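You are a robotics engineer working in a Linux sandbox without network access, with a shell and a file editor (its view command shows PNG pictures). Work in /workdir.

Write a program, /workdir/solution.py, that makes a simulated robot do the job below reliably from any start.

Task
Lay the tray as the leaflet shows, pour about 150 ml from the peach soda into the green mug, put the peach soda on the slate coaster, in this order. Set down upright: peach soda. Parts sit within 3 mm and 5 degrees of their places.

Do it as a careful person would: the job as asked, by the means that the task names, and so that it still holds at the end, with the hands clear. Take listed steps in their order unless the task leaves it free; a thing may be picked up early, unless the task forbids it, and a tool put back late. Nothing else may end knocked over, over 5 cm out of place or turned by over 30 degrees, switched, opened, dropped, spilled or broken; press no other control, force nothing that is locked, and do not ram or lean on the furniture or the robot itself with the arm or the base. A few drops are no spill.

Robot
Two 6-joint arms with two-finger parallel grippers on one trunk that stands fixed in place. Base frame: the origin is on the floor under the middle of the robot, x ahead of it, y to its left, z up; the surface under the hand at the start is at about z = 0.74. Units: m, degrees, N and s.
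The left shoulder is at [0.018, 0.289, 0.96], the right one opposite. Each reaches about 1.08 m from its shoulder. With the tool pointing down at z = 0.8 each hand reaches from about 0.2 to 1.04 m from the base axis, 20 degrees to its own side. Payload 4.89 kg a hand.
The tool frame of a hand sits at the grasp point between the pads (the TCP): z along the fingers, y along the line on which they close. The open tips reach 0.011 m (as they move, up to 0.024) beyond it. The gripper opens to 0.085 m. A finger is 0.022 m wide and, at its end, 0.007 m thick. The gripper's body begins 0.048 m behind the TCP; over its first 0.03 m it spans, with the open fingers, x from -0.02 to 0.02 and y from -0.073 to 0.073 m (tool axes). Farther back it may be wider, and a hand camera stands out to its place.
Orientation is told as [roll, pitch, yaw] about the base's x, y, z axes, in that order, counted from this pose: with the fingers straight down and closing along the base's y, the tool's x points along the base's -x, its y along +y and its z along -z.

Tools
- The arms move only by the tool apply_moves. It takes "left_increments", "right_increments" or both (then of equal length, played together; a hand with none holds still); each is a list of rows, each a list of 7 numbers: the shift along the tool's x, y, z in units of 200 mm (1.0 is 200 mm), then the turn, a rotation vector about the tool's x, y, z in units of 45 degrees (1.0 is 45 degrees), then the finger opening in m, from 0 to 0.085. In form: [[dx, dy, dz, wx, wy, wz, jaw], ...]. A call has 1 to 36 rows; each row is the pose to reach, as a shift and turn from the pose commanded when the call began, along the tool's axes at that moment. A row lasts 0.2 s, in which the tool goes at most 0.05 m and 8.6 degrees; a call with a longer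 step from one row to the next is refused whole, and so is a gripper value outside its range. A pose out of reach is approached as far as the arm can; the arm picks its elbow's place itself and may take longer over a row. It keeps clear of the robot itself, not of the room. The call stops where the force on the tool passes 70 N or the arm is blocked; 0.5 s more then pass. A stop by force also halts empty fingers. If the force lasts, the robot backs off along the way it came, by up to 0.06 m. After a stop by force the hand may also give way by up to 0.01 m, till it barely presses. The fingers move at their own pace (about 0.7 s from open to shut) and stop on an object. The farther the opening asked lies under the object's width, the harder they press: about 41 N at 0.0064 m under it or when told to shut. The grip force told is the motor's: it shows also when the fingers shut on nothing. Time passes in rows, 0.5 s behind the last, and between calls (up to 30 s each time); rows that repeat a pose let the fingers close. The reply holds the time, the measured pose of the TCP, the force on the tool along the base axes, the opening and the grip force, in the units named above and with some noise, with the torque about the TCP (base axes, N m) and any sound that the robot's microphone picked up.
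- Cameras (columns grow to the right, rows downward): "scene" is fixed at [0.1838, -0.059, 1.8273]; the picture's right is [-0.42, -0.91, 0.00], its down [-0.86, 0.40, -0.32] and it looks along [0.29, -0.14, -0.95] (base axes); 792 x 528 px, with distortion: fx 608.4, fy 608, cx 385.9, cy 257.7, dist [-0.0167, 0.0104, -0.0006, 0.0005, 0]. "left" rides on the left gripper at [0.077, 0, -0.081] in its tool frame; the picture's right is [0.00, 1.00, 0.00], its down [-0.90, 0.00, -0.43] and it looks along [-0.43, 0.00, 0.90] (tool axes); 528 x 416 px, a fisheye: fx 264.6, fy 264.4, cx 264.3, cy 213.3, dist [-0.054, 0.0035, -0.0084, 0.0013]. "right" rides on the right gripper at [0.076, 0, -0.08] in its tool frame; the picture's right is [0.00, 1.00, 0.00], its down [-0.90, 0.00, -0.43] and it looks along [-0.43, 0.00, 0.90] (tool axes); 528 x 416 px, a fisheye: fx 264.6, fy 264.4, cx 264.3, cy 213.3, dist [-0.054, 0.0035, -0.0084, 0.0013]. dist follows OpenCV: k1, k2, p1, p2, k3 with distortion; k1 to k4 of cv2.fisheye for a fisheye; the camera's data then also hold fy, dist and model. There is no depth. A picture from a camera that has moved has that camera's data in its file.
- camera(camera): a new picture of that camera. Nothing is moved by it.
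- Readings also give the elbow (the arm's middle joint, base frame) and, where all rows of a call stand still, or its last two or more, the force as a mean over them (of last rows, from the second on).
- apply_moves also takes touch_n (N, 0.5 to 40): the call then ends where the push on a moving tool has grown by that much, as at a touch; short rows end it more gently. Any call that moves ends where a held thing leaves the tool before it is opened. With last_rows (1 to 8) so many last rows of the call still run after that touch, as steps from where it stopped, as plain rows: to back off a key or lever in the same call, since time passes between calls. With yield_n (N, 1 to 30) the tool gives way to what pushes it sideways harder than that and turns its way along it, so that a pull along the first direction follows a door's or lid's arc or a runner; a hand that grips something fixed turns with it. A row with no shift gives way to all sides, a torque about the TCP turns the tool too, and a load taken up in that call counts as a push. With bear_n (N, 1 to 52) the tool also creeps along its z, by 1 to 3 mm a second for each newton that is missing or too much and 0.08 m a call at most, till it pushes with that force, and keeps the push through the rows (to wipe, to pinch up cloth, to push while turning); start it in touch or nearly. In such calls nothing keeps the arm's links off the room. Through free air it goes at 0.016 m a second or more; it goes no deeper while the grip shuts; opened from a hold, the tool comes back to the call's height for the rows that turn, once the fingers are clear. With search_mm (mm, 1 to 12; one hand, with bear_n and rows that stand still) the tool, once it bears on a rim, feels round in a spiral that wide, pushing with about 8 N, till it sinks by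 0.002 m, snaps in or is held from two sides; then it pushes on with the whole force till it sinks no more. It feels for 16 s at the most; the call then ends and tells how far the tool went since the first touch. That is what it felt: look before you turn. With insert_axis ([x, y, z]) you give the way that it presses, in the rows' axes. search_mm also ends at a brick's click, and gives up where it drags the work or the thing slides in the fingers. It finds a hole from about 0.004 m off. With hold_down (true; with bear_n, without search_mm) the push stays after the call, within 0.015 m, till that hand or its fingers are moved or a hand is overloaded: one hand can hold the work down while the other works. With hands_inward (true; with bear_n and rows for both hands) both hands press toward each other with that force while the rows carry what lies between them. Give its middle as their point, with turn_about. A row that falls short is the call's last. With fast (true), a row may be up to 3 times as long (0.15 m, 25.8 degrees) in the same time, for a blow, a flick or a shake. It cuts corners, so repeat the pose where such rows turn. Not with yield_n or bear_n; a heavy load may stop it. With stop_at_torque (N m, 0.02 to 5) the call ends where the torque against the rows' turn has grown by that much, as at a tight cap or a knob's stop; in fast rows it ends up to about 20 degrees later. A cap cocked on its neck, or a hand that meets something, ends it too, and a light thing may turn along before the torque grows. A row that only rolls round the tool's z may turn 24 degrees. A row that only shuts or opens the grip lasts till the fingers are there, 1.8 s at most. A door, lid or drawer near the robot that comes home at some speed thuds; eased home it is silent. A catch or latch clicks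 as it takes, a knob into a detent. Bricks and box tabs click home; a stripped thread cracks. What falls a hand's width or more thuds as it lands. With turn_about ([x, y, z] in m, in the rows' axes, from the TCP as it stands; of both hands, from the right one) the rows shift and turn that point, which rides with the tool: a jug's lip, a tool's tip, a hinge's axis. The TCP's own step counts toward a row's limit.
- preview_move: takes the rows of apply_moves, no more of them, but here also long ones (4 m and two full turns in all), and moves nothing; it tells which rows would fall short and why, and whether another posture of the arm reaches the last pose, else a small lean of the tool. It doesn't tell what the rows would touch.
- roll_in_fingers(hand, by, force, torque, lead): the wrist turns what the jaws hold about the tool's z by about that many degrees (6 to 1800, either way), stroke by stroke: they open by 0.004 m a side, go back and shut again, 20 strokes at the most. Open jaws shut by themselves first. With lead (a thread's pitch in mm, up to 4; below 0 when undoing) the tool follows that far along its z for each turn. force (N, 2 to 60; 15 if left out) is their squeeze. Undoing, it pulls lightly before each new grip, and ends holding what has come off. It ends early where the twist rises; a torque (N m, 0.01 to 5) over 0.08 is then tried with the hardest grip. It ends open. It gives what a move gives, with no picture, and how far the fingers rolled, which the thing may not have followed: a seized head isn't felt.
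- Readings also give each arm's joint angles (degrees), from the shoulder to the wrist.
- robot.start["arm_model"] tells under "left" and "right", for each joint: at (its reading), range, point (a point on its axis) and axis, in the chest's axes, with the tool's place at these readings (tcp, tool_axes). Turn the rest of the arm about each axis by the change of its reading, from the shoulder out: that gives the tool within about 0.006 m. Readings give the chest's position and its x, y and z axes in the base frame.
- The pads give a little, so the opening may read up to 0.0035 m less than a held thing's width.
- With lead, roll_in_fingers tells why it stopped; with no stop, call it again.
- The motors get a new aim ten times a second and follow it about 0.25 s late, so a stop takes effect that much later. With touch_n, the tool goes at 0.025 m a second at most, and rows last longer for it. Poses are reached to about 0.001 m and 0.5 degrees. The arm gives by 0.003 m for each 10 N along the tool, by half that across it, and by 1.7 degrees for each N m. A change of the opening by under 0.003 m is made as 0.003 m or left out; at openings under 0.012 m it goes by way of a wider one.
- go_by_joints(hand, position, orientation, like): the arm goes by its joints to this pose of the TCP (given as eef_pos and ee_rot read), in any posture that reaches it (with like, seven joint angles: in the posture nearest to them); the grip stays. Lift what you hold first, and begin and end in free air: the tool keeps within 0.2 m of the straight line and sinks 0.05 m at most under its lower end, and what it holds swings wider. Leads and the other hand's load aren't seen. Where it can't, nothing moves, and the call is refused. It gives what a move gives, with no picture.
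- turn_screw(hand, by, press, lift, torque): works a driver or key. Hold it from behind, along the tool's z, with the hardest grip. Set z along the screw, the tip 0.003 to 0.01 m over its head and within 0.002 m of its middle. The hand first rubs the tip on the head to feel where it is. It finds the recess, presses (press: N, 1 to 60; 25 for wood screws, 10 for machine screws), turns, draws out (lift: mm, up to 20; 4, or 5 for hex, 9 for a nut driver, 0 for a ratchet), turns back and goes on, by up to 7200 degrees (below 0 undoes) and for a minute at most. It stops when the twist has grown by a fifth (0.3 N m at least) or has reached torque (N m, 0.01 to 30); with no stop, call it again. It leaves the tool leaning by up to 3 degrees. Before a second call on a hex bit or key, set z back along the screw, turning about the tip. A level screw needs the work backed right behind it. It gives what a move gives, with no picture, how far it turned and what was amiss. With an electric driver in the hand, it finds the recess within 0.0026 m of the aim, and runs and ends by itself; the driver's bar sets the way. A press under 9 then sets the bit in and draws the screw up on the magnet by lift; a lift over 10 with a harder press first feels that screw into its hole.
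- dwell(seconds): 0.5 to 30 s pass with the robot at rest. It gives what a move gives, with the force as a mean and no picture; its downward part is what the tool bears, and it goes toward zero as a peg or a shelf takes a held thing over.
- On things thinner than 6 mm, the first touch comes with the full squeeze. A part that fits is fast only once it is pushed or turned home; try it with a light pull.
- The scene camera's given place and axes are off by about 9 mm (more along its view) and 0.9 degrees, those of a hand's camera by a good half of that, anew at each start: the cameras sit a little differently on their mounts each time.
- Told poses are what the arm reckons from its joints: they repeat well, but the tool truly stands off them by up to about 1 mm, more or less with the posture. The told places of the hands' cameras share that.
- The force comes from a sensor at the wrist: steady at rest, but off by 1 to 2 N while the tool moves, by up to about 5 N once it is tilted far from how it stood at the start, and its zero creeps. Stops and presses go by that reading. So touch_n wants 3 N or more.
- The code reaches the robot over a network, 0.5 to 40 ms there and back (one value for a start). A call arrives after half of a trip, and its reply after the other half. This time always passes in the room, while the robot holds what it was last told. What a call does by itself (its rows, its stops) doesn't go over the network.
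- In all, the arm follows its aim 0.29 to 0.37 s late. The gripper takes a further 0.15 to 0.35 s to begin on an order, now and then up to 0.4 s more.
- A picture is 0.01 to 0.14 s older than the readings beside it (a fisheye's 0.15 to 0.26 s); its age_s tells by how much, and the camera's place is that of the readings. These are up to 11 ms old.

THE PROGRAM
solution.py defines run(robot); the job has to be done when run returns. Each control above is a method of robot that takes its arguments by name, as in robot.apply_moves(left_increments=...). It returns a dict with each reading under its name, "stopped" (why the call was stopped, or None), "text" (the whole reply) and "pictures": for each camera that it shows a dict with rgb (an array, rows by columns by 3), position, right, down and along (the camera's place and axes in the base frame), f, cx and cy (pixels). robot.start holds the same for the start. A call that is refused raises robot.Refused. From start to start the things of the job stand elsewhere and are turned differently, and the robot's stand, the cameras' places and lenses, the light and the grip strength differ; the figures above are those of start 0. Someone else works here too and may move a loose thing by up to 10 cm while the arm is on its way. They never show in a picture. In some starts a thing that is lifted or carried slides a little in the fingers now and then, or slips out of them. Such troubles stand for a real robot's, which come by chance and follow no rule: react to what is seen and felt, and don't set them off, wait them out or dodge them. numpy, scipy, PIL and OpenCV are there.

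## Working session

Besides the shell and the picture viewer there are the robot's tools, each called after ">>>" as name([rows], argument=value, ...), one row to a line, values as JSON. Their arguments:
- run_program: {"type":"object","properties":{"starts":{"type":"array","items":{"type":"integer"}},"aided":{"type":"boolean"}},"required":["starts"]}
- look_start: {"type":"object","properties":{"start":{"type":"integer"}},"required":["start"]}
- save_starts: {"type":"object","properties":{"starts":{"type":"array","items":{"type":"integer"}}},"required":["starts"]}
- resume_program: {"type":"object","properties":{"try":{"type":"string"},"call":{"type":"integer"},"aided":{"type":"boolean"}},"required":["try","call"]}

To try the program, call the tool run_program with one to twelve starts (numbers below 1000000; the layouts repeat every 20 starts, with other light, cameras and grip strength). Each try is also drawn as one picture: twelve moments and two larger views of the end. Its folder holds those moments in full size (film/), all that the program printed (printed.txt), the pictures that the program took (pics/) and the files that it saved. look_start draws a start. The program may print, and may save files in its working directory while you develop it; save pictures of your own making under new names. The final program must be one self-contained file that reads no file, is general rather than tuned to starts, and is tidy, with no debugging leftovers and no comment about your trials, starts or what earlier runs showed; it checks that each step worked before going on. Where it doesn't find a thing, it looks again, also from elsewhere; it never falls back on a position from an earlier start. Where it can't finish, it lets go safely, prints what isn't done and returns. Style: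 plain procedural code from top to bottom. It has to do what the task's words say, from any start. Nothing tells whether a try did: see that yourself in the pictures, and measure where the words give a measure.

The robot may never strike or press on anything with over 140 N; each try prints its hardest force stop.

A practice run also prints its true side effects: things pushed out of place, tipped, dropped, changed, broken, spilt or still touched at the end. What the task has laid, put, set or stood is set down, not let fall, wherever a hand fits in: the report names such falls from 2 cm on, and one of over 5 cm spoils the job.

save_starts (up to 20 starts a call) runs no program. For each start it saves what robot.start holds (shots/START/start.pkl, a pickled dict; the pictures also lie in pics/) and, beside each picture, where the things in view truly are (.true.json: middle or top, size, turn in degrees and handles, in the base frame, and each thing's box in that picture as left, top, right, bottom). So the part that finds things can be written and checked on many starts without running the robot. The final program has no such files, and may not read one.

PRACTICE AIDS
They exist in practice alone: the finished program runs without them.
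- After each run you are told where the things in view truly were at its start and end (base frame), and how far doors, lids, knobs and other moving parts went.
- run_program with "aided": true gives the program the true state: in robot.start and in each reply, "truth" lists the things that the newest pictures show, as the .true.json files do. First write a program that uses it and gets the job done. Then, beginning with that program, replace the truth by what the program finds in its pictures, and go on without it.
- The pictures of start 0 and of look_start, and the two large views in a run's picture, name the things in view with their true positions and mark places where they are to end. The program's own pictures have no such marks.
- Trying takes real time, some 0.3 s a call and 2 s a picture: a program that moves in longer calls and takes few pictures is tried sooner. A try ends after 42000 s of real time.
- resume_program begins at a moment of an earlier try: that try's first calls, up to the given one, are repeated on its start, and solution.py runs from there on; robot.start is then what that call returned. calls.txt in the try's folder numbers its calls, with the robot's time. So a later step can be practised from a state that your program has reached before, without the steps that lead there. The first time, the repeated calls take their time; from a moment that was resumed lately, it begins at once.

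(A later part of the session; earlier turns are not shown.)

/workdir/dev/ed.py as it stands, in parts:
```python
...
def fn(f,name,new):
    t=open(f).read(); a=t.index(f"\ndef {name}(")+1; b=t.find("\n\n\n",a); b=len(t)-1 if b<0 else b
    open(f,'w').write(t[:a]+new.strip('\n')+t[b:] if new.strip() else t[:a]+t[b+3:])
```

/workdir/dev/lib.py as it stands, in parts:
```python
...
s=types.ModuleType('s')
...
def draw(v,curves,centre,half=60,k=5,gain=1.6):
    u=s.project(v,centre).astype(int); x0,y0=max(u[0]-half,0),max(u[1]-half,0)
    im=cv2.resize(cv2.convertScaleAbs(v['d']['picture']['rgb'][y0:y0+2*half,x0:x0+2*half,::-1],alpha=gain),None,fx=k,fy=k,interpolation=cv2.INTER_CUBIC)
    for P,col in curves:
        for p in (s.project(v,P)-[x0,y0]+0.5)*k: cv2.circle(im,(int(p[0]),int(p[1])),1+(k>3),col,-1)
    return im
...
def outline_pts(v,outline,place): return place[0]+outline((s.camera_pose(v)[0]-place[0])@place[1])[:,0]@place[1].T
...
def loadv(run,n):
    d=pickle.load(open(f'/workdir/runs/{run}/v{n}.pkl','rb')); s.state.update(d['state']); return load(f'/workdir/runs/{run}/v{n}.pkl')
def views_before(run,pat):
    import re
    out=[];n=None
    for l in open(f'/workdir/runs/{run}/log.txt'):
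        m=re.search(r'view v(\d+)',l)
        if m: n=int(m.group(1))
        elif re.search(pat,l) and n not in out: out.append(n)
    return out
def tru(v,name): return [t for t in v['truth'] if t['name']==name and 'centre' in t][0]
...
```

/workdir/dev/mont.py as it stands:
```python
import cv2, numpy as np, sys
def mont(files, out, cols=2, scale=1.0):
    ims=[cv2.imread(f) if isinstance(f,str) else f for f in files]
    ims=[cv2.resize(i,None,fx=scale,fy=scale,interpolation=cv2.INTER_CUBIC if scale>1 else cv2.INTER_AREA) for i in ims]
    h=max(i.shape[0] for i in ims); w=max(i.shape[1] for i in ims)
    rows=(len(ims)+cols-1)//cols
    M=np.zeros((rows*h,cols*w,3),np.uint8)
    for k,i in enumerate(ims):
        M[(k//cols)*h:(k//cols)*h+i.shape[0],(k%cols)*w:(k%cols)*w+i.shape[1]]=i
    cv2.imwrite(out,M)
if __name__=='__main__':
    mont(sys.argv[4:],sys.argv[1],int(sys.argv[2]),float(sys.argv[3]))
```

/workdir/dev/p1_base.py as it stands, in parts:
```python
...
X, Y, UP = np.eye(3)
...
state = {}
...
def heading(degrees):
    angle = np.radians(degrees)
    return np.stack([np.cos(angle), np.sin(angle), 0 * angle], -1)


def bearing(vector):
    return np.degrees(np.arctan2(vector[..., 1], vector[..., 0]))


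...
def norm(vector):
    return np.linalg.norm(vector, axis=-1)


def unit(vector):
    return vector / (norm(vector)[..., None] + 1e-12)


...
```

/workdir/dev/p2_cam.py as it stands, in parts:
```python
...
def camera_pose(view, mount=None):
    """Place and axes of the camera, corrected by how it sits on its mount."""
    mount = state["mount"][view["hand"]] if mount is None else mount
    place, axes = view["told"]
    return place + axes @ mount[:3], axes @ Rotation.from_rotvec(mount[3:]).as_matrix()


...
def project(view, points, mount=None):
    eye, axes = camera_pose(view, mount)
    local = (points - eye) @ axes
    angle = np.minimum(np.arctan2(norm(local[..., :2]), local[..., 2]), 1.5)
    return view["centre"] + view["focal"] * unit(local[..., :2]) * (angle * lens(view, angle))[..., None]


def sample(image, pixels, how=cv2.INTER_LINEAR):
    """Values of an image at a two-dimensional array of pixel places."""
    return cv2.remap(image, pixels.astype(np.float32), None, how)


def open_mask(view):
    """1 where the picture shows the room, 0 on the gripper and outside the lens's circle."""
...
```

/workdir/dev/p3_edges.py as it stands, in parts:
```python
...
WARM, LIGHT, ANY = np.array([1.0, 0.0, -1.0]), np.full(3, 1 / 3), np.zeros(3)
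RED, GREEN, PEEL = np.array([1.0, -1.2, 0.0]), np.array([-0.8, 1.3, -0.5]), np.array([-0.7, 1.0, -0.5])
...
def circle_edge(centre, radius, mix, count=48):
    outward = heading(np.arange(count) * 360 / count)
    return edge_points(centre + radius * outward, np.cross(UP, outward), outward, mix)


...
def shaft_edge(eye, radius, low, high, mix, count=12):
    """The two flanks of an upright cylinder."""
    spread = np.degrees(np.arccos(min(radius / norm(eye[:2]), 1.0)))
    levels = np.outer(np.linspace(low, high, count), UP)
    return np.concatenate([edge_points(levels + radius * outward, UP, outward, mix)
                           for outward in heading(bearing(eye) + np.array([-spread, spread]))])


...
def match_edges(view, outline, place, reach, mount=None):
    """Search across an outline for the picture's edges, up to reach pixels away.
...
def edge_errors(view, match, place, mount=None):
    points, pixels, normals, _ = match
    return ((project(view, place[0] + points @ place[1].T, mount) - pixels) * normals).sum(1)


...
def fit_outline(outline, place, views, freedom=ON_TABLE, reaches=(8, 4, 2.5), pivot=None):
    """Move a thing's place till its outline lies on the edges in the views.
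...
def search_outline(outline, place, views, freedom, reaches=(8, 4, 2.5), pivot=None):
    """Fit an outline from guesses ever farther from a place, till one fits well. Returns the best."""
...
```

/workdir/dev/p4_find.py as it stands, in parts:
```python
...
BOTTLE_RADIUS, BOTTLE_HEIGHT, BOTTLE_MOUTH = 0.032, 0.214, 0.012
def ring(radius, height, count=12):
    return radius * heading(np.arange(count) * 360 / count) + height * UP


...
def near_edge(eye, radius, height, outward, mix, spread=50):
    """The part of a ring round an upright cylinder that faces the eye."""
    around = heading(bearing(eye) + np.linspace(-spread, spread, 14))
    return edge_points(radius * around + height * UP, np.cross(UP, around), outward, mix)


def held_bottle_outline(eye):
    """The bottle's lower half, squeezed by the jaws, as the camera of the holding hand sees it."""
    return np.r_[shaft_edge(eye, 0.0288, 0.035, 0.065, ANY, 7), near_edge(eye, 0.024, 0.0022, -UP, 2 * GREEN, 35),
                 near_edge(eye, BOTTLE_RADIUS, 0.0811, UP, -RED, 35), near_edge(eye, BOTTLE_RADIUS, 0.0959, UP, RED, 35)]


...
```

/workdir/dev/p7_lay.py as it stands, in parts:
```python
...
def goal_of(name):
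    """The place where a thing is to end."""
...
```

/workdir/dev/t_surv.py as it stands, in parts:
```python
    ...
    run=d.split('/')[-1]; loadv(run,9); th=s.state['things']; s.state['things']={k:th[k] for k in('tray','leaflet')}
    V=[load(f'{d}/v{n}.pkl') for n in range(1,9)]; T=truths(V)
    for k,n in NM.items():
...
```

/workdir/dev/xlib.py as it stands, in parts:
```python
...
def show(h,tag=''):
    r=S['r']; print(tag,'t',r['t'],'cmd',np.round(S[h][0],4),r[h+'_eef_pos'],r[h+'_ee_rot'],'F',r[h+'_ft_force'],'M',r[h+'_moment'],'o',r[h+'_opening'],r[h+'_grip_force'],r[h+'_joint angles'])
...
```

```bash
cd /workdir/dev; cat p8_pour.py p9_run.py; cat hooks.py lib.py ed.py dropper.py dry.py foam.py
```

```text
# ---------------------------------------------------------------- pouring

WANTED_ML, MUG_FLOOR, FOAM_SECONDS = 150.0, 0.01, 10.0
# The bottle's lip by its tilt: how far it stays short of the mug's middle, and how high over the rim.
LIP_TILTS = (0, 30, 50, 65, 75, 85, 95)
LIP_SHORT = (0.06, 0.025, 0.006, 0.006, 0.006, 0.006, 0.008)
LIP_HIGH = (0.23, 0.16, 0.09, 0.046, 0.03, 0.021, 0.018)
SAFE_TILT, FIRST_TILT, LAST_TILT, ML_PER_DEGREE = 55.0, 66.0, 105.0, 18.0


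def mug_radius(height):
    return np.interp(height, [MUG_FLOOR, MUG_HEIGHT], [0.0284, 0.0339])


def wall_blueness(view, heights):
    """How blue the mug's far wall looks at each height. The soda and its foam are bluer than the glass."""
    mug = state["things"]["mug"][0]
    around = heading(bearing(mug - camera_pose(view)[0]) + np.linspace(-35, 35, 21))
    wall = mug + mug_radius(heights)[:, None, None] * around + heights[:, None, None] * UP
    return np.median(sample(view["image"], project(view, wall)) @ [0.0, -0.55, 1.0], 1)


def ml_in_mug(view, empty):
    """The amount in the mug, from the height up to which its wall looks other than in the empty mug."""
    heights = np.arange(0.002, 0.0855, 0.0005)
    change = wall_blueness(view, heights) - wall_blueness(empty, heights)
    steps = [min(change[k - 8:k].mean(), np.median(change[:k]) + 0.08) - change[k + 1:k + 9].mean()
             for k in range(8, len(heights) - 8)]
    if max(steps) < 0.04:
        return 0.0
    k = 8 + int(np.argmax(steps))
    wet, dry = change[k - 8:k - 4].mean(), change[k + 5:k + 9].mean()
    level = heights[k - 6] + 0.0005 * (np.clip((change[k - 6:k + 7] - dry) / max(wet - dry, 0.01), 0, 1).sum() - 0.5)
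    return max(1e6 * np.pi * mug_radius((level + MUG_FLOOR) / 2) ** 2 * (level - MUG_FLOOR), 1.0)


def pouring_poses(hand, yaw, tilts):
    """The poses in which the bottle is tilted so far toward yaw, its lip over the mug and beside the lime."""
    _, (point, axes) = state["load"][hand]
    aim = state["things"]["mug"][0] + MUG_HEIGHT * UP - 0.004 * SIDE[hand] * heading(yaw + 90)
    poses = []
    for tilt in tilts:
        lip = aim - np.interp(tilt, LIP_TILTS, LIP_SHORT) * heading(yaw) + np.interp(tilt, LIP_TILTS, LIP_HIGH) * UP
        pose = pose_of(lip, turn(UP, yaw) @ turn(Y, tilt) @ axes.T)
        poses.append(shifted(pose, -tool_axes(pose) @ (point + axes @ [BOTTLE_MOUTH, 0.0, BOTTLE_HEIGHT])))
    return np.array(poses)


def tilt_bottle(hand, yaw, tilt, rest=0):
    start = tilt_of(combined(measured(hand), state["load"][hand][1]))
    tilts = np.linspace(start, tilt, 2 + int(abs(tilt - start) / 7))[1:]
    go(hand, pouring_poses(hand, yaw, tilts), step=0.049, swing=8.4, rest=rest)


def pouring_yaw(hand):
    def cost(yaw):
        poses = pouring_poses(hand, yaw, LIP_TILTS)
        return awkwardness(hand, poses, state["jaw"][hand], ["mug"], 0.0 * UP).max() + abs(abs(yaw) - 50) / 10
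    return min(-SIDE[hand] * np.arange(20, 61, 5), key=cost)


def watch(watcher, point, busy):
    """Look at a point from its side with the free hand, clear of the other hand's busy poses."""
    side = SIDE[watcher]
    poses = np.array([pose_at(point + [ahead, side * aside, 1.3 * aside - 0.02], 0, 0, -side * 30)
                      for aside in np.arange(0.11, 0.2, 0.01) for ahead in (0.04, 0.07, 0.01)])
    room = clearance(watcher, poses, hand_balls(WIDE), other_poses=busy)
    return look_from(watcher, poses[np.argmax(np.minimum(room, 0.02) - (slack(watcher, poses) < 0))])


def pour(hand, yaw, empty, tilt, poured):
    """Tilt the bottle on, watching the level, till the mug holds enough; then tilt back. Returns the last tilt."""
    tilt_bottle(hand, yaw, tilt)
    history = [(state["reply"]["t"] - 0.8, poured)] * 2
    while True:
        check_load(hand)
        poured = max(ml_in_mug(take_view(OTHER[hand]), empty), poured - 3)
        history.append((state["reply"]["t"], poured))
        rate = max((poured - history[-3][1]) / (history[-1][0] - history[-3][0]), 0.0)
        missing = WANTED_ML + 1.5 - poured
        if missing <= 0.45 * rate or tilt >= LAST_TILT or len(history) > 60:
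            break
        wanted_rate = np.clip((missing - 1.1 * rate) / 1.5, 10, 20)
        tilt += np.clip(0.75 * rate / ML_PER_DEGREE + 0.5 * (wanted_rate ** 0.5 - rate ** 0.5), -1.5, 2.5)
        tilt_bottle(hand, yaw, tilt)
    tilt_bottle(hand, yaw, SAFE_TILT)
    return tilt


def serve(name):
    """Take the bottle and pour the wanted amount into the mug."""
    hand = take(name)
    yaw, watcher = pouring_yaw(hand), OTHER[hand]
    travel(hand, pouring_poses(hand, yaw, [0])[0], eased=True)
    view = watch(watcher, state["things"]["mug"][0] + MUG_HEIGHT * UP, pouring_poses(hand, yaw, LIP_TILTS))
    if not still_there("mug", [view], 0.4):
        raise RuntimeError("the mug is not under the bottle")
    try:
        check_load(hand)
        tilt_bottle(hand, yaw, SAFE_TILT, rest=2)
        check_load(hand)
        tilt_bottle(hand, yaw, SAFE_TILT)
        empty, tilt, poured = take_view(watcher), FIRST_TILT, 0.0
        for _ in range(3):
            if poured < WANTED_ML - 15:
                tilt = pour(hand, yaw, empty, tilt, poured) - 3
                poured = ml_in_mug(take_view(watcher), empty)
            if poured < WANTED_ML - 15:
                state["reply"] = state["robot"].dwell(seconds=FOAM_SECONDS)
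                poured = ml_in_mug(take_view(watcher), empty)
    finally:
        if is_holding(hand, name):
            tilt_bottle(hand, yaw, 0)
    print(f"About {poured:.0f} ml are in the mug.")
    if poured < 0.7 * WANTED_ML:
        raise RuntimeError("too little soda came out of the bottle")
    park(watcher)


# ---------------------------------------------------------------- the job

def despite_slips(work, name):
    """Do some work with a thing. Where that slips out of the fingers, find it and begin again."""
    for _ in range(4):
        try:
            return work(name)
        except RuntimeError:
            emptied = [hand for hand in state["load"] if not is_holding(hand, name)]
            if not emptied:
                raise
        print(f"The {name} slipped out of the fingers.")
        state["load"].clear()
        find_fallen(emptied[0], name)
    raise RuntimeError(f"the {name} keeps slipping out of the fingers")


def put_back(hand):
    """Set what a hand holds down where it was taken from."""
    name = state["load"][hand][0]
    pose = state["taken"][name]
    park(OTHER[hand])
    travel(hand, shifted(pose, (GRIPS[kind_of(name)].seat + 0.025) * UP), eased=True)
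    lower(hand, pose, GRIPS[kind_of(name)].play + 0.005)
    let_go(hand)


def run(robot):
    state.clear()
    state.update(robot=robot, reply=robot.start, things={}, load={}, taken={}, laid=set(),
                 jaw=dict.fromkeys(HANDS, WIDE), mount={hand: np.zeros(6) for hand in HANDS})
    parts = "left saucer", "right saucer", "mug", "pot", "lime", "lid", "straw", "stirrer", "pick"
    steps = [(f"lay the {name}", bring, name) for name in parts]
    steps += [("pour the soda", serve, "bottle"), ("put the bottle on the coaster", bring, "bottle")]
    try:
        survey()
        while steps:
            despite_slips(*steps[0][1:])
            steps.pop(0)
        print("The tray is laid, the soda is poured and the bottle stands on the coaster.")
    except (RuntimeError, robot.Refused) as trouble:
        print(f"Stopped, as {trouble}. Not done: {', '.join(step[0] for step in steps)}.")
    try:
        for hand in list(state["load"]):
            put_back(hand)
        for hand in HANDS:
            park(hand)
    except (RuntimeError, robot.Refused) as trouble:
        print(f"The hands stay where they are, as {trouble}.")

# ======== dev hooks
import pickle, time, traceback
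np.set_printoptions(precision=1,suppress=True,linewidth=200)
DEV={'n':0,'truth':None,'last':{}}
NM={'saucer':'cork saucer','pot':'olive pot','lid':'olive pot lid','mug':'green mug','lime':'lime slice','block':'straw block','coaster':'slate coaster','bottle':'peach soda','tray':'drinks tray','straw':'steel straw','stirrer':'stirrer','pick':'olive pick'}
MID={'saucer':(0,0,.008),'pot':(0,0,.025),'lid':(0,0,.016),'mug':(.0175,0,.044),'lime':(0,0,0),'block':(0,0,.018),'coaster':(0,0,.004),'bottle':(0,0,.107),'tray':(0,0,.0205),'straw':(0,0,.08),'stirrer':(0,0,.0705),'pick':(0,0,.0465)}
def log(*a):
    with open('log.txt','a') as f: print(f"{state['reply'].get('t',0):6.1f}",*a,file=f)
def versus(name,place=None):
    k=kind_of(name); place=state['things'].get(name) if place is None else place
    if place is None: return 'none'
    if k not in NM: return f"{place[0]*1000}"
    c=place[0]+place[1]@MID[k]; L=[t for t in DEV['truth'] or [] if t['name']==NM[k] and 'centre' in t]
    s=f"{c*1000} tilt {tilt_of(place):.1f} yaw {bearing(place[1][:,0]):.1f}"
    if not L: return s
    t=min(L,key=lambda t:norm(t['centre']-c))
    return s+f" | err {(c-t['centre'])*1000} ttilt {t['tilt']}"+(f" tyaw {t['yaw']}" if k in('mug','lime') else '')
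def wrapped(fn,after=None,before=None):
    f=globals()[fn]
    def g(*a,**k):
        if before: before(*a,**k)
        r=f(*a,**k)
        if after: after(r,*a,**k)
        return r
    globals()[fn]=g
def take_view(hand):
    r=state['robot'].camera(camera=hand); DEV['n']+=1; DEV['truth']=r.get('truth')
    pickle.dump({'hand':hand,'picture':dict(r['pictures'][hand]),'reply':{k:v for k,v in state['reply'].items() if k not in('pictures','truth')},'truth':r.get('truth'),
                 'state':{k:v for k,v in state.items() if k not in('robot','reply')}},open(f"v{DEV['n']}.pkl",'wb'))
    log(f"view v{DEV['n']}",hand)
    for t in DEV['truth'] or []:
        if 'centre' in t and 'saucer' not in t['name'] and 'slat' not in t['name']:
            o=DEV['last'].get(t['name']); DEV['last'][t['name']]=np.array(t['centre'])
            if o is not None and norm(o-t['centre'])>0.004 and t['name'] not in [NM[kind_of(n)] for n in set(state['taken'])-state['laid']]+[DEV.get('cur')]: log('!!MOVED',t['name'],o*1000,t['centre'],t['tilt'])
    return make_view(hand,r['pictures'][hand])
def _mv(r,hand,corners,**k):
    DEV['truth']=state['reply'].get('truth')
    if hand in state['load']:
        n,held=state['load'][hand]; c=combined(measured(hand),held); c=c[0]+c[1]@MID[kind_of(n)]
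        L=[t for t in DEV['truth'] or [] if t['name']==NM[kind_of(n)] and 'centre' in t]
        if L:
            t=min(L,key=lambda t:norm(t['centre']-c)); d=(t['centre']-measured(hand)[0])@measured(hand)[1]*1000
            if DEV.get('inhand',(0,))[0]==n and norm(d-DEV['inhand'][1])>1.9: log('!!SLID',n,d-DEV['inhand'][1],'ttilt',t['tilt'])
            DEV['inhand']=n,d
    elif not state['load']: DEV.pop('inhand',0)
    snd=[l for l in state['reply']['text'].split('\n') if not l.startswith(('left_','right_','chest','t:','left joints','right joints'))and 'as much as was asked' not in l and l.strip()]
    if r or snd or 'touch_n' in k: log('  move',hand,'off',(measured(hand)[0]-corners[-1][:3])*1000,'F',reading(hand,'ft_force'),'TOUCH' if r and 'as much as' in r else '','!!'+' '.join(snd)[:300] if snd else '')
wrapped('move',_mv)
wrapped('fit_outline',lambda r,*a,**k:DEV.update(q=r[1]))
wrapped('set_jaw',lambda r,hand,o:log('  jaw',hand,round(o*1000,1),round(r*1000,1),'N',reading(hand,'grip_force')))
wrapped('calibrate',lambda r,hand,*a:log('calibrate',hand,state['mount'][hand]*1000,round(r[1],2)))
wrapped('spot',lambda r,name,*a,**k:log('spot',name,r,versus(name)))
wrapped('still_there',lambda r,name,*a,**k:log('  there' if r else '!!NOT there',name,f"q {DEV['q']:.2f}",versus(name)))
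wrapped('plan_grip',lambda r,name,*a:log('plan',name,round(r[0]),r[1:]))
wrapped('search_outline',lambda r,*a,**k:DEV.update(q=r[1]))
wrapped('best_fallen',lambda r,name,g,v,l:log('!!fallen',name,len(v),versus(name,r) if r else None))
wrapped('take',lambda r,name:DEV.update(cur=NM[kind_of(name)]))
wrapped('check_load',lambda r,hand,*a:log('  load',state['load'][hand][0],f"q {DEV['q']:.2f}",'d',(state['load'][hand][1][0]-DEV['held'])*1000,versus(state['load'][hand][0],combined(measured(hand),state['load'][hand][1]))),lambda hand,*a:DEV.update(held=state['load'][hand][1][0]))
wrapped('lower',lambda r,hand,pose,*a:log('  lower' if r else '!!lower failed',(measured(hand)[0]-pose[:3])*1000,pose[3:]))
wrapped('misplacement',lambda r,hand,name,*a:log('SITS' if r<.6 else '!!SITS NOT',name,round(r,2),(state['things'][name][0]-goal_of(name)[0])*1000,f"tilt {tilt_of(state['things'][name]):.1f}"))
wrapped('route',lambda r,hand,*a:log('  route',hand,len(r),'z',round(r[0][2],3),'to',r[-1]*[1000,1000,1000,1,1,1]))
wrapped('ml_in_mug',lambda r,*a:log('  ML',round(r,1),'real',round(time.time()-DEV['t0'])))
wrapped('tilt_bottle',lambda r,h,y,b,**k:log('  tilt',round(b,1),'real',round(time.time()-DEV['t0'])))
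DEV['t0']=time.time()
_run=run
def run(robot):
    _run(robot); log('END')
import glob,pickle,sys,types,os
import numpy as np, cv2
np.set_printoptions(suppress=True,precision=2,linewidth=220)
s=types.ModuleType('s')
exec(compile(''.join(open(f).read() for f in sorted(glob.glob('/workdir/dev/p[0-9]_*.py'))),'sol','exec'),s.__dict__)
s.state.update(mount={h:np.zeros(6) for h in s.HANDS},things={},pose={},jaw={})
def load(f):
    d=pickle.load(open(f,'rb'))
    if 'picture' not in d:
        r=dict(d['reading']); h='right' if any(k in f for k in('trayR','sau','pot','lid','bot')) else 'left'
        A=np.array([d['right'],d['down'],d['along']]).T@np.linalg.inv(np.array([[0,1,0],[-.9026,0,-.4305],[-.4305,0,.9026]]).T)
        r.update({h+'_eef_pos':d['position']-A@[.077,0,-.081],h+'_ee_rot':s.Rotation.from_matrix(A@s.FINGERS_DOWN).as_euler('xyz',degrees=True),h+'_opening':.085})
        d={'hand':h,'picture':d,'reply':r,'truth':r.get('truth')}
    s.state['reply']=d['reply']; v=s.make_view(d['hand'],d['picture']); v['truth']=d['truth']; v['d']=d; return v
def truths(views):
    T={}
    for v in views:
        for t in v['truth'] or []:
            if 'centre' in t: T[(t['name'],round(t['centre'][1],1) if 'saucer' in t['name'] else 0)]=t
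    return list(T.values())
def bgr(v,k=150): return np.clip(v['image'][...,::-1]*k,0,255).astype(np.uint8).copy()
def draw(v,curves,centre,half=60,k=5,gain=1.6):
    u=s.project(v,centre).astype(int); x0,y0=max(u[0]-half,0),max(u[1]-half,0)
    im=cv2.resize(cv2.convertScaleAbs(v['d']['picture']['rgb'][y0:y0+2*half,x0:x0+2*half,::-1],alpha=gain),None,fx=k,fy=k,interpolation=cv2.INTER_CUBIC)
    for P,col in curves:
        for p in (s.project(v,P)-[x0,y0]+0.5)*k: cv2.circle(im,(int(p[0]),int(p[1])),1+(k>3),col,-1)
    return im
def mount0():
    c=pickle.load(open('/workdir/dev/cal0.pkl','rb')); s.state['mount']={'left':np.array(c[0])[:6],'right':np.array(c[1])[:6]}
def outline_pts(v,outline,place): return place[0]+outline((s.camera_pose(v)[0]-place[0])@place[1])[:,0]@place[1].T
from mont import mont
def loadv(run,n):
    d=pickle.load(open(f'/workdir/runs/{run}/v{n}.pkl','rb')); s.state.update(d['state']); return load(f'/workdir/runs/{run}/v{n}.pkl')
def views_before(run,pat):
    import re
    out=[];n=None
    for l in open(f'/workdir/runs/{run}/log.txt'):
        m=re.search(r'view v(\d+)',l)
        if m: n=int(m.group(1))
        elif re.search(pat,l) and n not in out: out.append(n)
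    return out
def tru(v,name): return [t for t in v['truth'] if t['name']==name and 'centre' in t][0]
def drops(pat='014_*'):
    import re
    for d in sorted(glob.glob('/workdir/runs/'+pat)):
        for l in open(d+'/log.txt'):
            m=re.search(r'view v(\d+)',l)
            if m: n=int(m.group(1))
            if '!!FAILED' in l: name=re.search(r'FAILED (\w+ saucer|\w+)',l).group(1)
            if '!!lies' in l: yield d.split('/')[-1],n,name,eval(l.split('!!lies')[1])
def parts(hand,poses):
    _, end, knuckle, wrist, facing = s.arm_joints(hand, poses)
    out = end - s.arm_base(hand)
    fold = s.SIDE[hand] * (s.tool_axes(poses)[:, :, 2] * s.heading(facing + 90)).sum(1)
    return np.array([s.norm(out),(out * s.heading(facing)).sum(1),np.minimum(wrist[:, 0], knuckle[:, 0]),fold,poses[:, 3] - facing]).T
def sub(f,old,new):
    t=open(f).read(); assert t.count(old)==1,(f,old,t.count(old)); open(f,'w').write(t.replace(old,new))
def fn(f,name,new):
    t=open(f).read(); a=t.index(f"\ndef {name}(")+1; b=t.find("\n\n\n",a); b=len(t)-1 if b<0 else b
    open(f,'w').write(t[:a]+new.strip('\n')+t[b:] if new.strip() else t[:a]+t[b+3:])

# ======== dev: let things fall on purpose during the carry
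import os
RNG=np.random.default_rng(int.from_bytes(os.urandom(4),'little'))
class Dropper:
    def __init__(s,r): s.r=r; s.start=r.start; s.Refused=r.Refused
    def __getattr__(s,k): return getattr(s.r,k)
    def apply_moves(s,**k):
        for hand,(name,_) in state['load'].items():
            rows=k.get(hand+'_increments')
            if rows and DEV.get('carry') and name in DEV['drop']:
                DEV['drop'].remove(name); n=int(RNG.integers(0,max(len(rows)-5,1))); rows=[list(r) for r in rows[:n+4]]
                for r in rows[n:]: r[6]=min(r[6]+0.025,WIDE)
                log('!!DROPPING',name,n)
                r=s.r.apply_moves(**{hand+'_increments':rows}); r=dict(s.r.dwell(seconds=1.0)); r['stopped']='the held thing left the tool'; return r
        return s.r.apply_moves(**k)
wrapped('route',lambda *a:DEV.update(carry=True))
wrapped('move',lambda *a,**k:DEV.update(carry=False))
_run2=run
def run(robot):
    DEV['drop']=DROPS(); print('drops',DEV['drop']); _run2(Dropper(robot))
def pour(hand,yaw,empty,tilt,poured): return tilt
def ml_in_mug(view,empty): return 150.0

# ======== dev: measure again when the foam has gone
def _foam(r,hand,yaw,empty,*a):
    for k in range(3):
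        log('!!FOAM',k*5,round(ml_in_mug(take_view(OTHER[hand]),empty),1))
        if k<2: state['reply']=state['robot'].dwell(seconds=5)
wrapped('pour',_foam)
```

```bash
cd /workdir/dev; cp -r /dev/null /dev/null 2>/dev/null; mkdir -p bak3; cp p[0-9]_*.py hooks.py bak3/; for r in ../runs/016_*; do echo $r; grep -v slat $r/log.txt | grep -B3 -E "(there|NOT there) bottle" | tail -4; done
cat > t6.py <<'E'
from lib import *
ims=[]
for d in sorted(glob.glob('/workdir/runs/016_*')):
    run=d.split('/')[-1]
    n=views_before(run,'there bottle')[-1]
    v=loadv(run,n); t=tru(v,'peach soda'); c=np.array(t['centre'])
    place=(c-[0,0,.107],np.eye(3))
    print(run,n,(s.camera_pose(v)[0]-place[0])*1000)
    ims.append(draw(v,[(outline_pts(v,s.bottle_outline,place),(0,0,255))],c+[0,0,.04],half=90,k=2,gain=1.3))
cv2.imwrite('a.png',mont(ims,5) if 0 else np.vstack([np.hstack([cv2.resize(i,(360,360)) for i in ims[k:k+5]]) for k in (0,5)]))
E
OMP_NUM_THREADS=1 python3 t6.py
```

```text
../runs/016_start69
 420.3   route right 3 z 1.05 to [ 885.3 -336.9 1050.     0.     0.     0. ]
 423.8 view v101 right
 423.8   there coaster q 0.67 [ 885.3 -338.   744. ] tilt 0.0 yaw 9.9 | err [-1.7 -0.   0. ] ttilt 0
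 423.8 !!NOT there bottle q 0.35 [ 885.3 -336.9  855. ] tilt 0.0 yaw 0.2 | err [-0.7  1.1  0. ] ttilt 0
../runs/016_start70
 397.3   route right 3 z 1.05 to [ 617.5 -387.1 1050.     0.     0.     0. ]
 400.7 view v92 right
 400.7   there coaster q 0.67 [ 617.5 -387.3  744. ] tilt 0.0 yaw 20.6 | err [-1.5 -0.3  0. ] ttilt 0
 400.7   there bottle q 0.41 [ 618.1 -386.9  855.1] tilt 0.0 yaw -14.8 | err [-0.9  0.1  0.1] ttilt 0
../runs/016_start71
 425.9   route right 3 z 1.05 to [ 690.6 -359.  1050.     0.     0.     0. ]
 429.4 view v100 right
 429.4   there coaster q 0.73 [ 690.6 -359.   744. ] tilt 0.0 yaw -17.5 | err [ 0.6 -0.   0. ] ttilt 0
 429.4   there bottle q 0.45 [ 692.  -360.1  855.1] tilt 0.0 yaw 0.1 | err [ 1.  -1.1  0.1] ttilt 0
../runs/016_start72
 431.6   route right 3 z 1.05 to [ 700.8 -236.5 1050.     0.     0.     0. ]
 435.1 view v103 right
 435.1   there coaster q 0.70 [ 702.4 -237.5  744. ] tilt 0.0 yaw 33.4 | err [-1.6 -0.5  0. ] ttilt 0
 435.1 !!NOT there bottle q 0.34 [ 700.8 -236.5  855. ] tilt 0.0 yaw -0.1 | err [-1.2 -0.5  0. ] ttilt 0
../runs/016_start73
 381.7   route right 3 z 1.05 to [ 703.2 -362.1 1050.     0.     0.     0. ]
 385.1 view v95 right
 385.1   there coaster q 0.73 [ 703.1 -362.3  744. ] tilt 0.0 yaw -5.3 | err [-0.9  0.7  0. ] ttilt 0
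 385.1 !!NOT there bottle q 0.38 [ 703.2 -362.1  855. ] tilt 0.0 yaw -0.0 | err [-0.8  0.9  0. ] ttilt 0
../runs/016_start74
 362.9   route right 3 z 1.05 to [ 712.  -381.5 1050.     0.     0.     0. ]
 366.1 view v92 right
 366.1   there coaster q 0.79 [ 711.2 -383.1  744. ] tilt 0.0 yaw 9.9 | err [-1.8 -2.1  0. ] ttilt 0
 366.1 !!NOT there bottle q 0.39 [ 712.  -381.5  855. ] tilt 0.0 yaw 0.1 | err [-2.  -0.5  0. ] ttilt 0
../runs/016_start75
 404.5   route right 3 z 1.05 to [ 687.4 -278.8 1050.     0.     0.     0. ]
 408.0 view v93 right
 408.0   there coaster q 0.79 [ 688.1 -279.4  744. ] tilt 0.0 yaw -3.0 | err [ 0.1 -0.4  0. ] ttilt 0
 408.0   there bottle q 0.42 [ 688.7 -279.4  855.1] tilt 0.0 yaw 0.2 | err [ 0.7 -0.4  0.1] ttilt 0
../runs/016_start76
 435.8   route right 3 z 1.05 to [ 838.7 -298.4 1050.     0.     0.     0. ]
 439.2 view v106 right
 439.2   there coaster q 0.79 [ 840.2 -299.9  744. ] tilt 0.0 yaw 3.6 | err [0.2 1.1 0. ] ttilt 0
 439.2 !!NOT there bottle q 0.38 [ 838.7 -298.4  855. ] tilt 0.0 yaw -0.3 | err [-0.3 -0.4  0. ] ttilt 0
../runs/016_start77
 395.8   route right 3 z 1.05 to [ 690.7 -331.8 1050.     0.     0.     0. ]
 399.4 view v88 right
 399.4   there coaster q 0.79 [ 692.4 -333.2  744. ] tilt 0.0 yaw 4.1 | err [ 0.4 -0.2  0. ] ttilt 0
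 399.4 !!NOT there bottle q 0.38 [ 690.7 -331.8  855. ] tilt 0.0 yaw -0.1 | err [-2.3 -0.8  0. ] ttilt 0
../runs/016_start88
 403.5   route left 3 z 1.05 to [ 484.8 -297.5 1050.     0.     0.     0. ]
 407.2 view v104 left
 407.2   there coaster q 0.73 [ 520.4 -356.7  744. ] tilt 0.0 yaw -7.6 | err [-1.6  1.3  0. ] ttilt 0
 407.2   there bottle q 0.49 [ 521.4 -357.8  855.1] tilt 0.0 yaw -30.0 | err [-1.6  1.2  0.1] ttilt 0
016_start69 101 [-78.41   3.44 385.04]
016_start70 92 [-74.91   2.91 384.28]
016_start71 100 [-75.54   1.35 387.45]
016_start72 103 [-74.69  -2.07 382.83]
016_start73 95 [-80.04  -0.22 384.36]
016_start74 92 [-78.51   0.51 380.52]
016_start75 93 [-74.46   2.8  393.36]
016_start76 106 [-80.24  -2.69 384.75]
016_start77 88 [-83.39  -0.86 387.34]
016_start88 104 [-112.83   62.65  392.72]
```

View /workdir/dev/a.png

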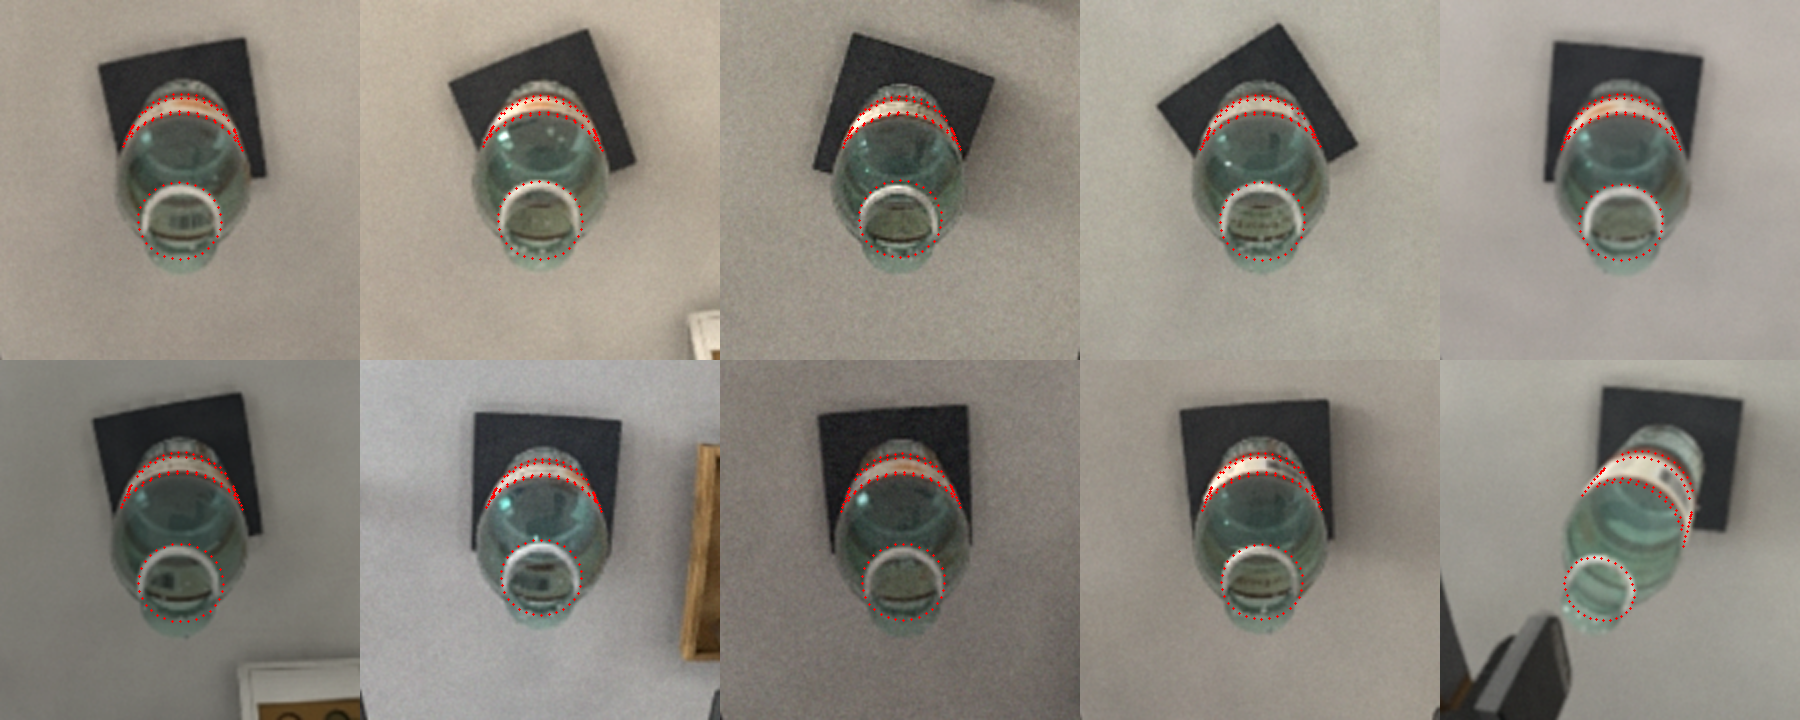

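```bash
cd /workdir/dev; ls bak3; cat > t6.py <<'E'
from lib import *
parts={'shaftR':lambda e:s.shaft_edge(e,.032,.084,.094,s.RED,4),'shaftW':lambda e:s.shaft_edge(e,.032,.1,.134,s.WARM,6),
'81':lambda e:s.near_edge(e,.032,.0816,s.UP,-s.RED),'81L':lambda e:s.near_edge(e,.032,.0816,s.UP,-s.LIGHT),'96':lambda e:s.near_edge(e,.032,.0963,s.UP,-s.LIGHT),'138':lambda e:s.near_edge(e,.032,.138,s.UP,s.LIGHT),
'143':lambda e:s.near_edge(e,.032,.1433,s.UP,s.RED),'ring':lambda e:s.circle_edge(.197*s.UP,.016,s.LIGHT,32),'ringnear':lambda e:s.circle_edge(.197*s.UP,.016,s.LIGHT,32)[s.heading(np.arange(32)*360/32)@s.unit(e*[1,1,0])>-.3]}
print(list(parts))
rows=[]
for d in sorted(glob.glob('/workdir/runs/016_*')):
    run=d.split('/')[-1]
    last=views_before(run,'there bottle')[-1]
    for n in [1,2,3,4,5,6,7,8]+list(range(last,last+12)):
        if not os.path.exists(f'{d}/v{n}.pkl'): continue
        v0=loadv(run,last); M=dict(s.state['mount'])
        v=loadv(run,n); s.state['mount']=M
        try: t=tru(v,'peach soda')
        except IndexError: continue
        c=np.array(t['centre']); place=(c-[0,0,.107],np.eye(3))
        if s.sample(s.open_mask(v),s.project(v,c+s.ring(.035,0))[None]).min()<.9 or s.sample(s.open_mask(v),s.project(v,c+s.ring(.02,.09))[None]).min()<.9: continue
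        p,q=s.fit_outline(s.bottle_outline,place,[v],s.ON_TABLE/5)
        e=s.camera_pose(v)[0]-place[0]
        row=[s.norm(e[:2])/(e[2]-.11),q]
        for k,f in parts.items():
            m=s.match_edges(v,f,p,2.5); row.append(np.sum(np.abs(s.edge_errors(v,m,p))<.9)/max(m[3],1))
        rows.append(row)
rows=np.array(rows)
for a,b in((0,.2),(.2,.33),(.33,.45),(.45,.6),(.6,.8),(.8,1),(1,1.4),(1.4,3)):
    r=rows[(rows[:,0]>=a)&(rows[:,0]<b)]
    if len(r): print(a,b,len(r),'minq',r[:,1].min().round(2),r.mean(0))
E
OMP_NUM_THREADS=1 python3 t6.py
```

```text
hooks.py
p1_base.py
p2_cam.py
p3_edges.py
p4_find.py
p5_arm.py
p6_look.py
p7_lay.py
p8_pour.py
p9_run.py
['shaftR', 'shaftW', '81', '81L', '96', '138', '143', 'ring', 'ringnear']
0 0.2 2 minq 0.31 [0.11 0.39 0.   0.   0.07 0.43 0.54 0.43 0.07 0.81 0.97]
0.2 0.33 18 minq 0.34 [0.29 0.41 0.   0.02 0.13 0.29 0.86 0.93 0.1  0.48 0.7 ]
0.33 0.45 26 minq 0.35 [0.43 0.46 0.   0.06 0.65 0.05 0.89 0.98 0.31 0.27 0.42]
0.45 0.6 16 minq 0.37 [0.46 0.49 0.01 0.15 0.68 0.04 0.91 1.   0.38 0.33 0.52]
0.8 1 3 minq 0.62 [0.95 0.66 0.12 0.31 1.   0.12 1.   1.   0.64 0.48 0.81]
1 1.4 2 minq 0.74 [1.32 0.78 0.5  0.54 1.   0.   1.   1.   1.   0.56 0.79]
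1.4 3 1 minq 0.82 [1.68 0.82 0.62 0.42 1.   0.   1.   1.   1.   0.72 1.  ]
```

```bash
cd /workdir/dev; cat t_surv.py t1.py; python3 - <<'E'
from ed import *
fn('p4_find.py','bottle_outline','''
def bottle_outline(eye):
    """The bands of the label and the ring on the neck. From steeply above, the narrow bands don't show."""
    if eye[2] < 0.11 and norm(eye[:2]) < 0.125:
        return held_bottle_outline(eye)
    parts = [near_edge(eye, BOTTLE_RADIUS, 0.0963, UP, -LIGHT), near_edge(eye, BOTTLE_RADIUS, 0.138, UP, LIGHT)]
    if norm(eye[:2]) > 0.7 * (eye[2] - 0.11):
        parts += [shaft_edge(eye, BOTTLE_RADIUS, 0.084, 0.094, RED, 4), near_edge(eye, BOTTLE_RADIUS, 0.0816, UP, -RED),
                  shaft_edge(eye, BOTTLE_RADIUS, 0.1, 0.134, WARM, 6), near_edge(eye, BOTTLE_RADIUS, 0.1433, UP, RED)]
    if eye[2] > BOTTLE_HEIGHT + 0.05:
        collar = circle_edge(0.197 * UP, 0.016, LIGHT, 32)
        parts.append(collar[collar[:, 2] @ heading(bearing(eye)) > -0.3])
    return np.concatenate(parts)
''')
E
OMP_NUM_THREADS=1 python3 t6.py
```

```text
# margin between true and best false candidates in the survey
from lib import *
import time
NM={'saucer':'cork saucer','pot':'olive pot','lid':'olive pot lid','mug':'green mug','lime':'lime slice','block':'straw block','coaster':'slate coaster','bottle':'peach soda'}
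s.FLOOR=float(sys.argv[2]) if len(sys.argv)>2 else 0
R={k:([],[]) for k in NM}
for d in sorted(glob.glob('../runs/013_*')+glob.glob('../runs/009_*'))[int(sys.argv[1])::2]:
    run=d.split('/')[-1]; loadv(run,9); th=s.state['things']; s.state['things']={k:th[k] for k in('tray','leaflet')}
    V=[load(f'{d}/v{n}.pkl') for n in range(1,9)]; T=truths(V)
    for k,n in NM.items():
        for sc,p in s.likely_places(k,V,.78 if k=='lime' else .74,*s.WHOLE_TABLE):
            near=s.clearest(V,p[0],2)
            if k=='bottle': p2,q=s.fit_outline(s.bottle_outline,p,V,reaches=(14,7,4,2.5))
            else: p,q=s.fit_outline(s.OUTLINES[k],p,near)
            if k=='mug': p,hd=s.with_handle(p,V); p,q=s.fit_outline(s.OUTLINES[k],p,near,reaches=(4,2.5))
            e=min(s.norm((t['centre']-p[0])[:2]) for t in T if t['name']==n)
            if s.is_free(k,p): R[k][int(e>.03)].append((round(sc+q,2),round(sc,2),round(q,2),run[-2:]))
for k,(a,b) in R.items(): print(k,len(a),'true low sc',min(x[1] for x in a),'low q',min(x[2] for x in a),'low sum',min(a)[0],'| false',*[f'{x[1]}/{x[2]}@{x[3]}' for x in sorted(b)[::-1][:4]])
from lib import *
import time
out=[]
for d in sorted(glob.glob('../runs/01[34]_*')+glob.glob('../runs/009_*')):
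    run=d.split('/')[-1]
    for n in views_before(run,'there straw'):
        v=loadv(run,n); t=tru(v,'steel straw'); pl=s.goal_of('straw') if t['centre'][2]>.83 else (s.state['things']['straw'][0],np.eye(3))
        p,q=s.search_outline(s.straw_outline,pl,[v],np.diag([0.0005,0.0005,0,0.03,0.03,0]))
        out.append((q,s.norm((p[0]+.08*p[1][:,2]-t['centre'])[:2])*1000,t['tilt'],int(run[-2:]),n))
out=np.array(out); print(len(out)); print(out[np.argsort(out[:,0])[:8]]); print(out[np.argsort(-out[:,1])[:5]])
['shaftR', 'shaftW', '81', '81L', '96', '138', '143', 'ring', 'ringnear']
0 0.2 2 minq 0.51 [0.11 0.7  0.12 0.   0.11 0.39 0.5  0.5  0.11 0.83 1.  ]
0.2 0.33 18 minq 0.62 [0.29 0.81 0.   0.01 0.15 0.25 0.88 0.94 0.07 0.46 0.67]
0.33 0.45 26 minq 0.57 [0.43 0.75 0.   0.07 0.63 0.04 0.9  1.   0.29 0.28 0.45]
0.45 0.6 16 minq 0.57 [0.46 0.78 0.01 0.13 0.72 0.04 0.9  1.   0.32 0.33 0.53]
0.8 1 3 minq 0.71 [0.95 0.75 0.12 0.31 1.   0.14 1.   1.   0.64 0.48 0.81]
1 1.4 2 minq 0.83 [1.32 0.86 0.5  0.54 1.   0.   1.   1.   1.   0.55 0.76]
1.4 3 1 minq 0.89 [1.68 0.89 0.62 0.42 1.   0.   1.   1.   1.   0.72 1.  ]
```

```bash
cd /workdir/runs; grep -H "there straw" 016_*/log.txt | awk '{print $1,$2,$3,$4,$5,$6,$7,$8}' | head -60; grep -v slat 016_start69/log.txt | grep -B6 -A25 "NOT there straw" | cut -c1-200
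```

```text
016_start69/log.txt: 242.8 there straw q 0.56 [847.1 258.2
016_start69/log.txt: 244.5 !!NOT there straw q 0.44 [847.1
016_start69/log.txt: 246.6 there straw q 0.50 [846.7 258.4
016_start69/log.txt: 248.2 there straw q 0.56 [847.3 257.9
016_start69/log.txt: 267.9 there straw q 0.56 [801. 180.9
016_start70/log.txt: 242.1 there straw q 1.00 [671.9 245.8
016_start70/log.txt: 243.6 there straw q 0.81 [671.9 245.9
016_start70/log.txt: 262.8 there straw q 0.94 [602.3 130.6
016_start71/log.txt: 224.4 there straw q 0.56 [659.7 299.1
016_start71/log.txt: 226.0 !!NOT there straw q 0.44 [660.6
016_start71/log.txt: 228.0 there straw q 0.50 [659.8 299.5
016_start71/log.txt: 229.5 there straw q 0.50 [660.8 299.5
016_start71/log.txt: 248.9 !!NOT there straw q 0.44 [700.1
016_start71/log.txt: 278.6 there straw q 0.50 [699.6 180.7
016_start72/log.txt: 255.2 there straw q 0.75 [879.8 390.7
016_start72/log.txt: 256.7 there straw q 0.69 [879.6 390.5
016_start72/log.txt: 276.8 there straw q 0.69 [750.3 278.8
016_start72/log.txt: 289.7 there straw q 0.50 [752.2 279.
016_start73/log.txt: 210.5 there straw q 1.00 [744.2 293.6
016_start73/log.txt: 211.9 there straw q 0.94 [744.6 293.6
016_start73/log.txt: 231.1 there straw q 0.88 [699.5 180.4
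016_start74/log.txt: 203.3 there straw q 0.94 [754.5 249.7
016_start74/log.txt: 205.6 there straw q 0.81 [754.6 249.9
016_start74/log.txt: 224.3 there straw q 1.00 [701.2 129.2
016_start75/log.txt: 227.9 there straw q 0.81 [857.8 214.5
016_start75/log.txt: 229.4 there straw q 0.56 [857.7 214.6
016_start75/log.txt: 249.4 there straw q 0.50 [802. 129.5
016_start76/log.txt: 275.8 there straw q 0.81 [850.1 364.6
016_start76/log.txt: 277.3 there straw q 0.75 [850.3 364.1
016_start76/log.txt: 296.6 there straw q 0.88 [751.5 229.6
016_start77/log.txt: 228.8 there straw q 0.81 [852.3 284.6
016_start77/log.txt: 230.4 there straw q 0.69 [852.6 284.4
016_start77/log.txt: 251.5 there straw q 0.81 [751.4 231.5
016_start88/log.txt: 204.2 there straw q 0.50 [603.6 270.
016_start88/log.txt: 205.9 there straw q 0.62 [603.6 269.6
016_start88/log.txt: 225.9 there straw q 0.69 [603.7 180.5
016_start88/log.txt: 239.0 there straw q 0.62 [599.2 179.9
 231.7 plan straw 0 ('left', 0, 15)
 231.7   route right 3 z 1.1 to [ 360. -700. 1100.  -30.    0.    0.]
 237.5   route left 3 z 1.102 to [846.3 258.1 984.    4.3   0.    0. ]
 242.8 view v37 left
 242.8   there straw q 0.56 [847.1 258.2 826. ] tilt 0.5 yaw -11.2 | err [ 0.1  1.2 -0. ] ttilt 0
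 244.5 view v38 left
 244.5 !!NOT there straw q 0.44 [847.1 257.9 826. ] tilt 0.5 yaw -11.2 | err [ 0.1  0.9 -0. ] ttilt 0
 244.5 spot block True [856.3 306.6 758. ] tilt 0.0 yaw -11.2 | err [-0.7  0.6  0. ] ttilt 0
 244.5 plan straw 0 ('left', 0, 15)
 244.5   route left 3 z 0.984 to [846.5 257.6 984.    3.8   0.    0. ]
 246.6 view v39 left
 246.6   there straw q 0.50 [846.7 258.4 826. ] tilt 0.5 yaw -11.2 | err [-0.3  1.4 -0. ] ttilt 0
 248.2 view v40 left
 248.2   there straw q 0.56 [847.3 257.9 826. ] tilt 0.5 yaw -11.3 | err [ 0.3  0.9 -0. ] ttilt 0
 251.3   move left off [ 0.3 -0.3 -0.1] F [ 0.2 -0.1 -0.3]  
 254.2   jaw left 3.0 7.7 N 21.3
 255.7   route left 3 z 0.979 to [801.2 179.9 958.5  14.9   0.4   0. ]
 257.9 view v41 left
 257.9   load straw q 0.56 d [0. 0. 0.] [801.2 180.  885.7] tilt 0.2 yaw 14.8 | err [ 0.2 -0.  -0.3] ttilt 1
 257.9   there tray q 0.99 [740.1  50.5 759.8] tilt 0.0 yaw 0.2 | err [ 0.1  0.5 -0.2] ttilt 0
 260.0   move left off [0.5 0.3 0. ] F [ 0.1 -0.2 -0.2]  
 264.2   move left off [0.1 0.1 8.7] F [-0.2 -0.5  1. ] TOUCH 
 264.2   lower [0.1 0.1 0.7] [15.2  0.4  0. ]
 265.9   jaw left 35.0 34.7 N 0.0
 267.9 view v42 left
 267.9   there tray q 0.96 [739.9  50.5 759.6] tilt 0.0 yaw 0.2 | err [-0.1  0.5 -0.4] ttilt 0
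 267.9   there straw q 0.56 [801.  180.9 834.1] tilt 0.4 yaw 0.2 | err [ 1.   0.9 -0.9] ttilt 0
 267.9 SITS straw 0.19 [0. 0. 0.] tilt 0.4
 267.9 plan stirrer 1 ('left', 0, 75)
 267.9   route left 3 z 0.993 to [866.2 355.8 972.   63.7   0.    0. ]
 271.1 view v43 left
 271.1   there stirrer q 1.00 [866.6 356.3 816.5] tilt 0.1 yaw -11.4 | err [-0.4  1.3  0.5] ttilt 0
```

```bash
cd /workdir/dev; cat > t7.py <<'E'
from lib import *
ims=[]
for d in sorted(glob.glob('../runs/016_*')):
    run=d.split('/')[-1]
    for n in views_before(run,'there straw'):
        v=loadv(run,n); t=tru(v,'steel straw'); pl=s.goal_of('straw') if t['centre'][2]>.83 else (s.state['things']['straw'][0],np.eye(3))
        p,q=s.search_outline(s.straw_outline,pl,[v],np.diag([0.0005,0.0005,0,0.03,0.03,0]))
        im=draw(v,[(outline_pts(v,s.straw_outline,p),(0,0,255))],p[0]+.15*p[1][:,2],half=22,k=5,gain=1.4)
        cv2.putText(im,f'{run[-2:]} v{n} {q:.2f}',(3,14),0,.5,(255,255,0),1); ims.append(im)
ims=ims[:32]
cv2.imwrite('a.png',np.vstack([np.hstack(ims[k:k+8]) for k in range(0,32,8)]))
E
OMP_NUM_THREADS=1 python3 t7.py
```

```text
(no output)
```

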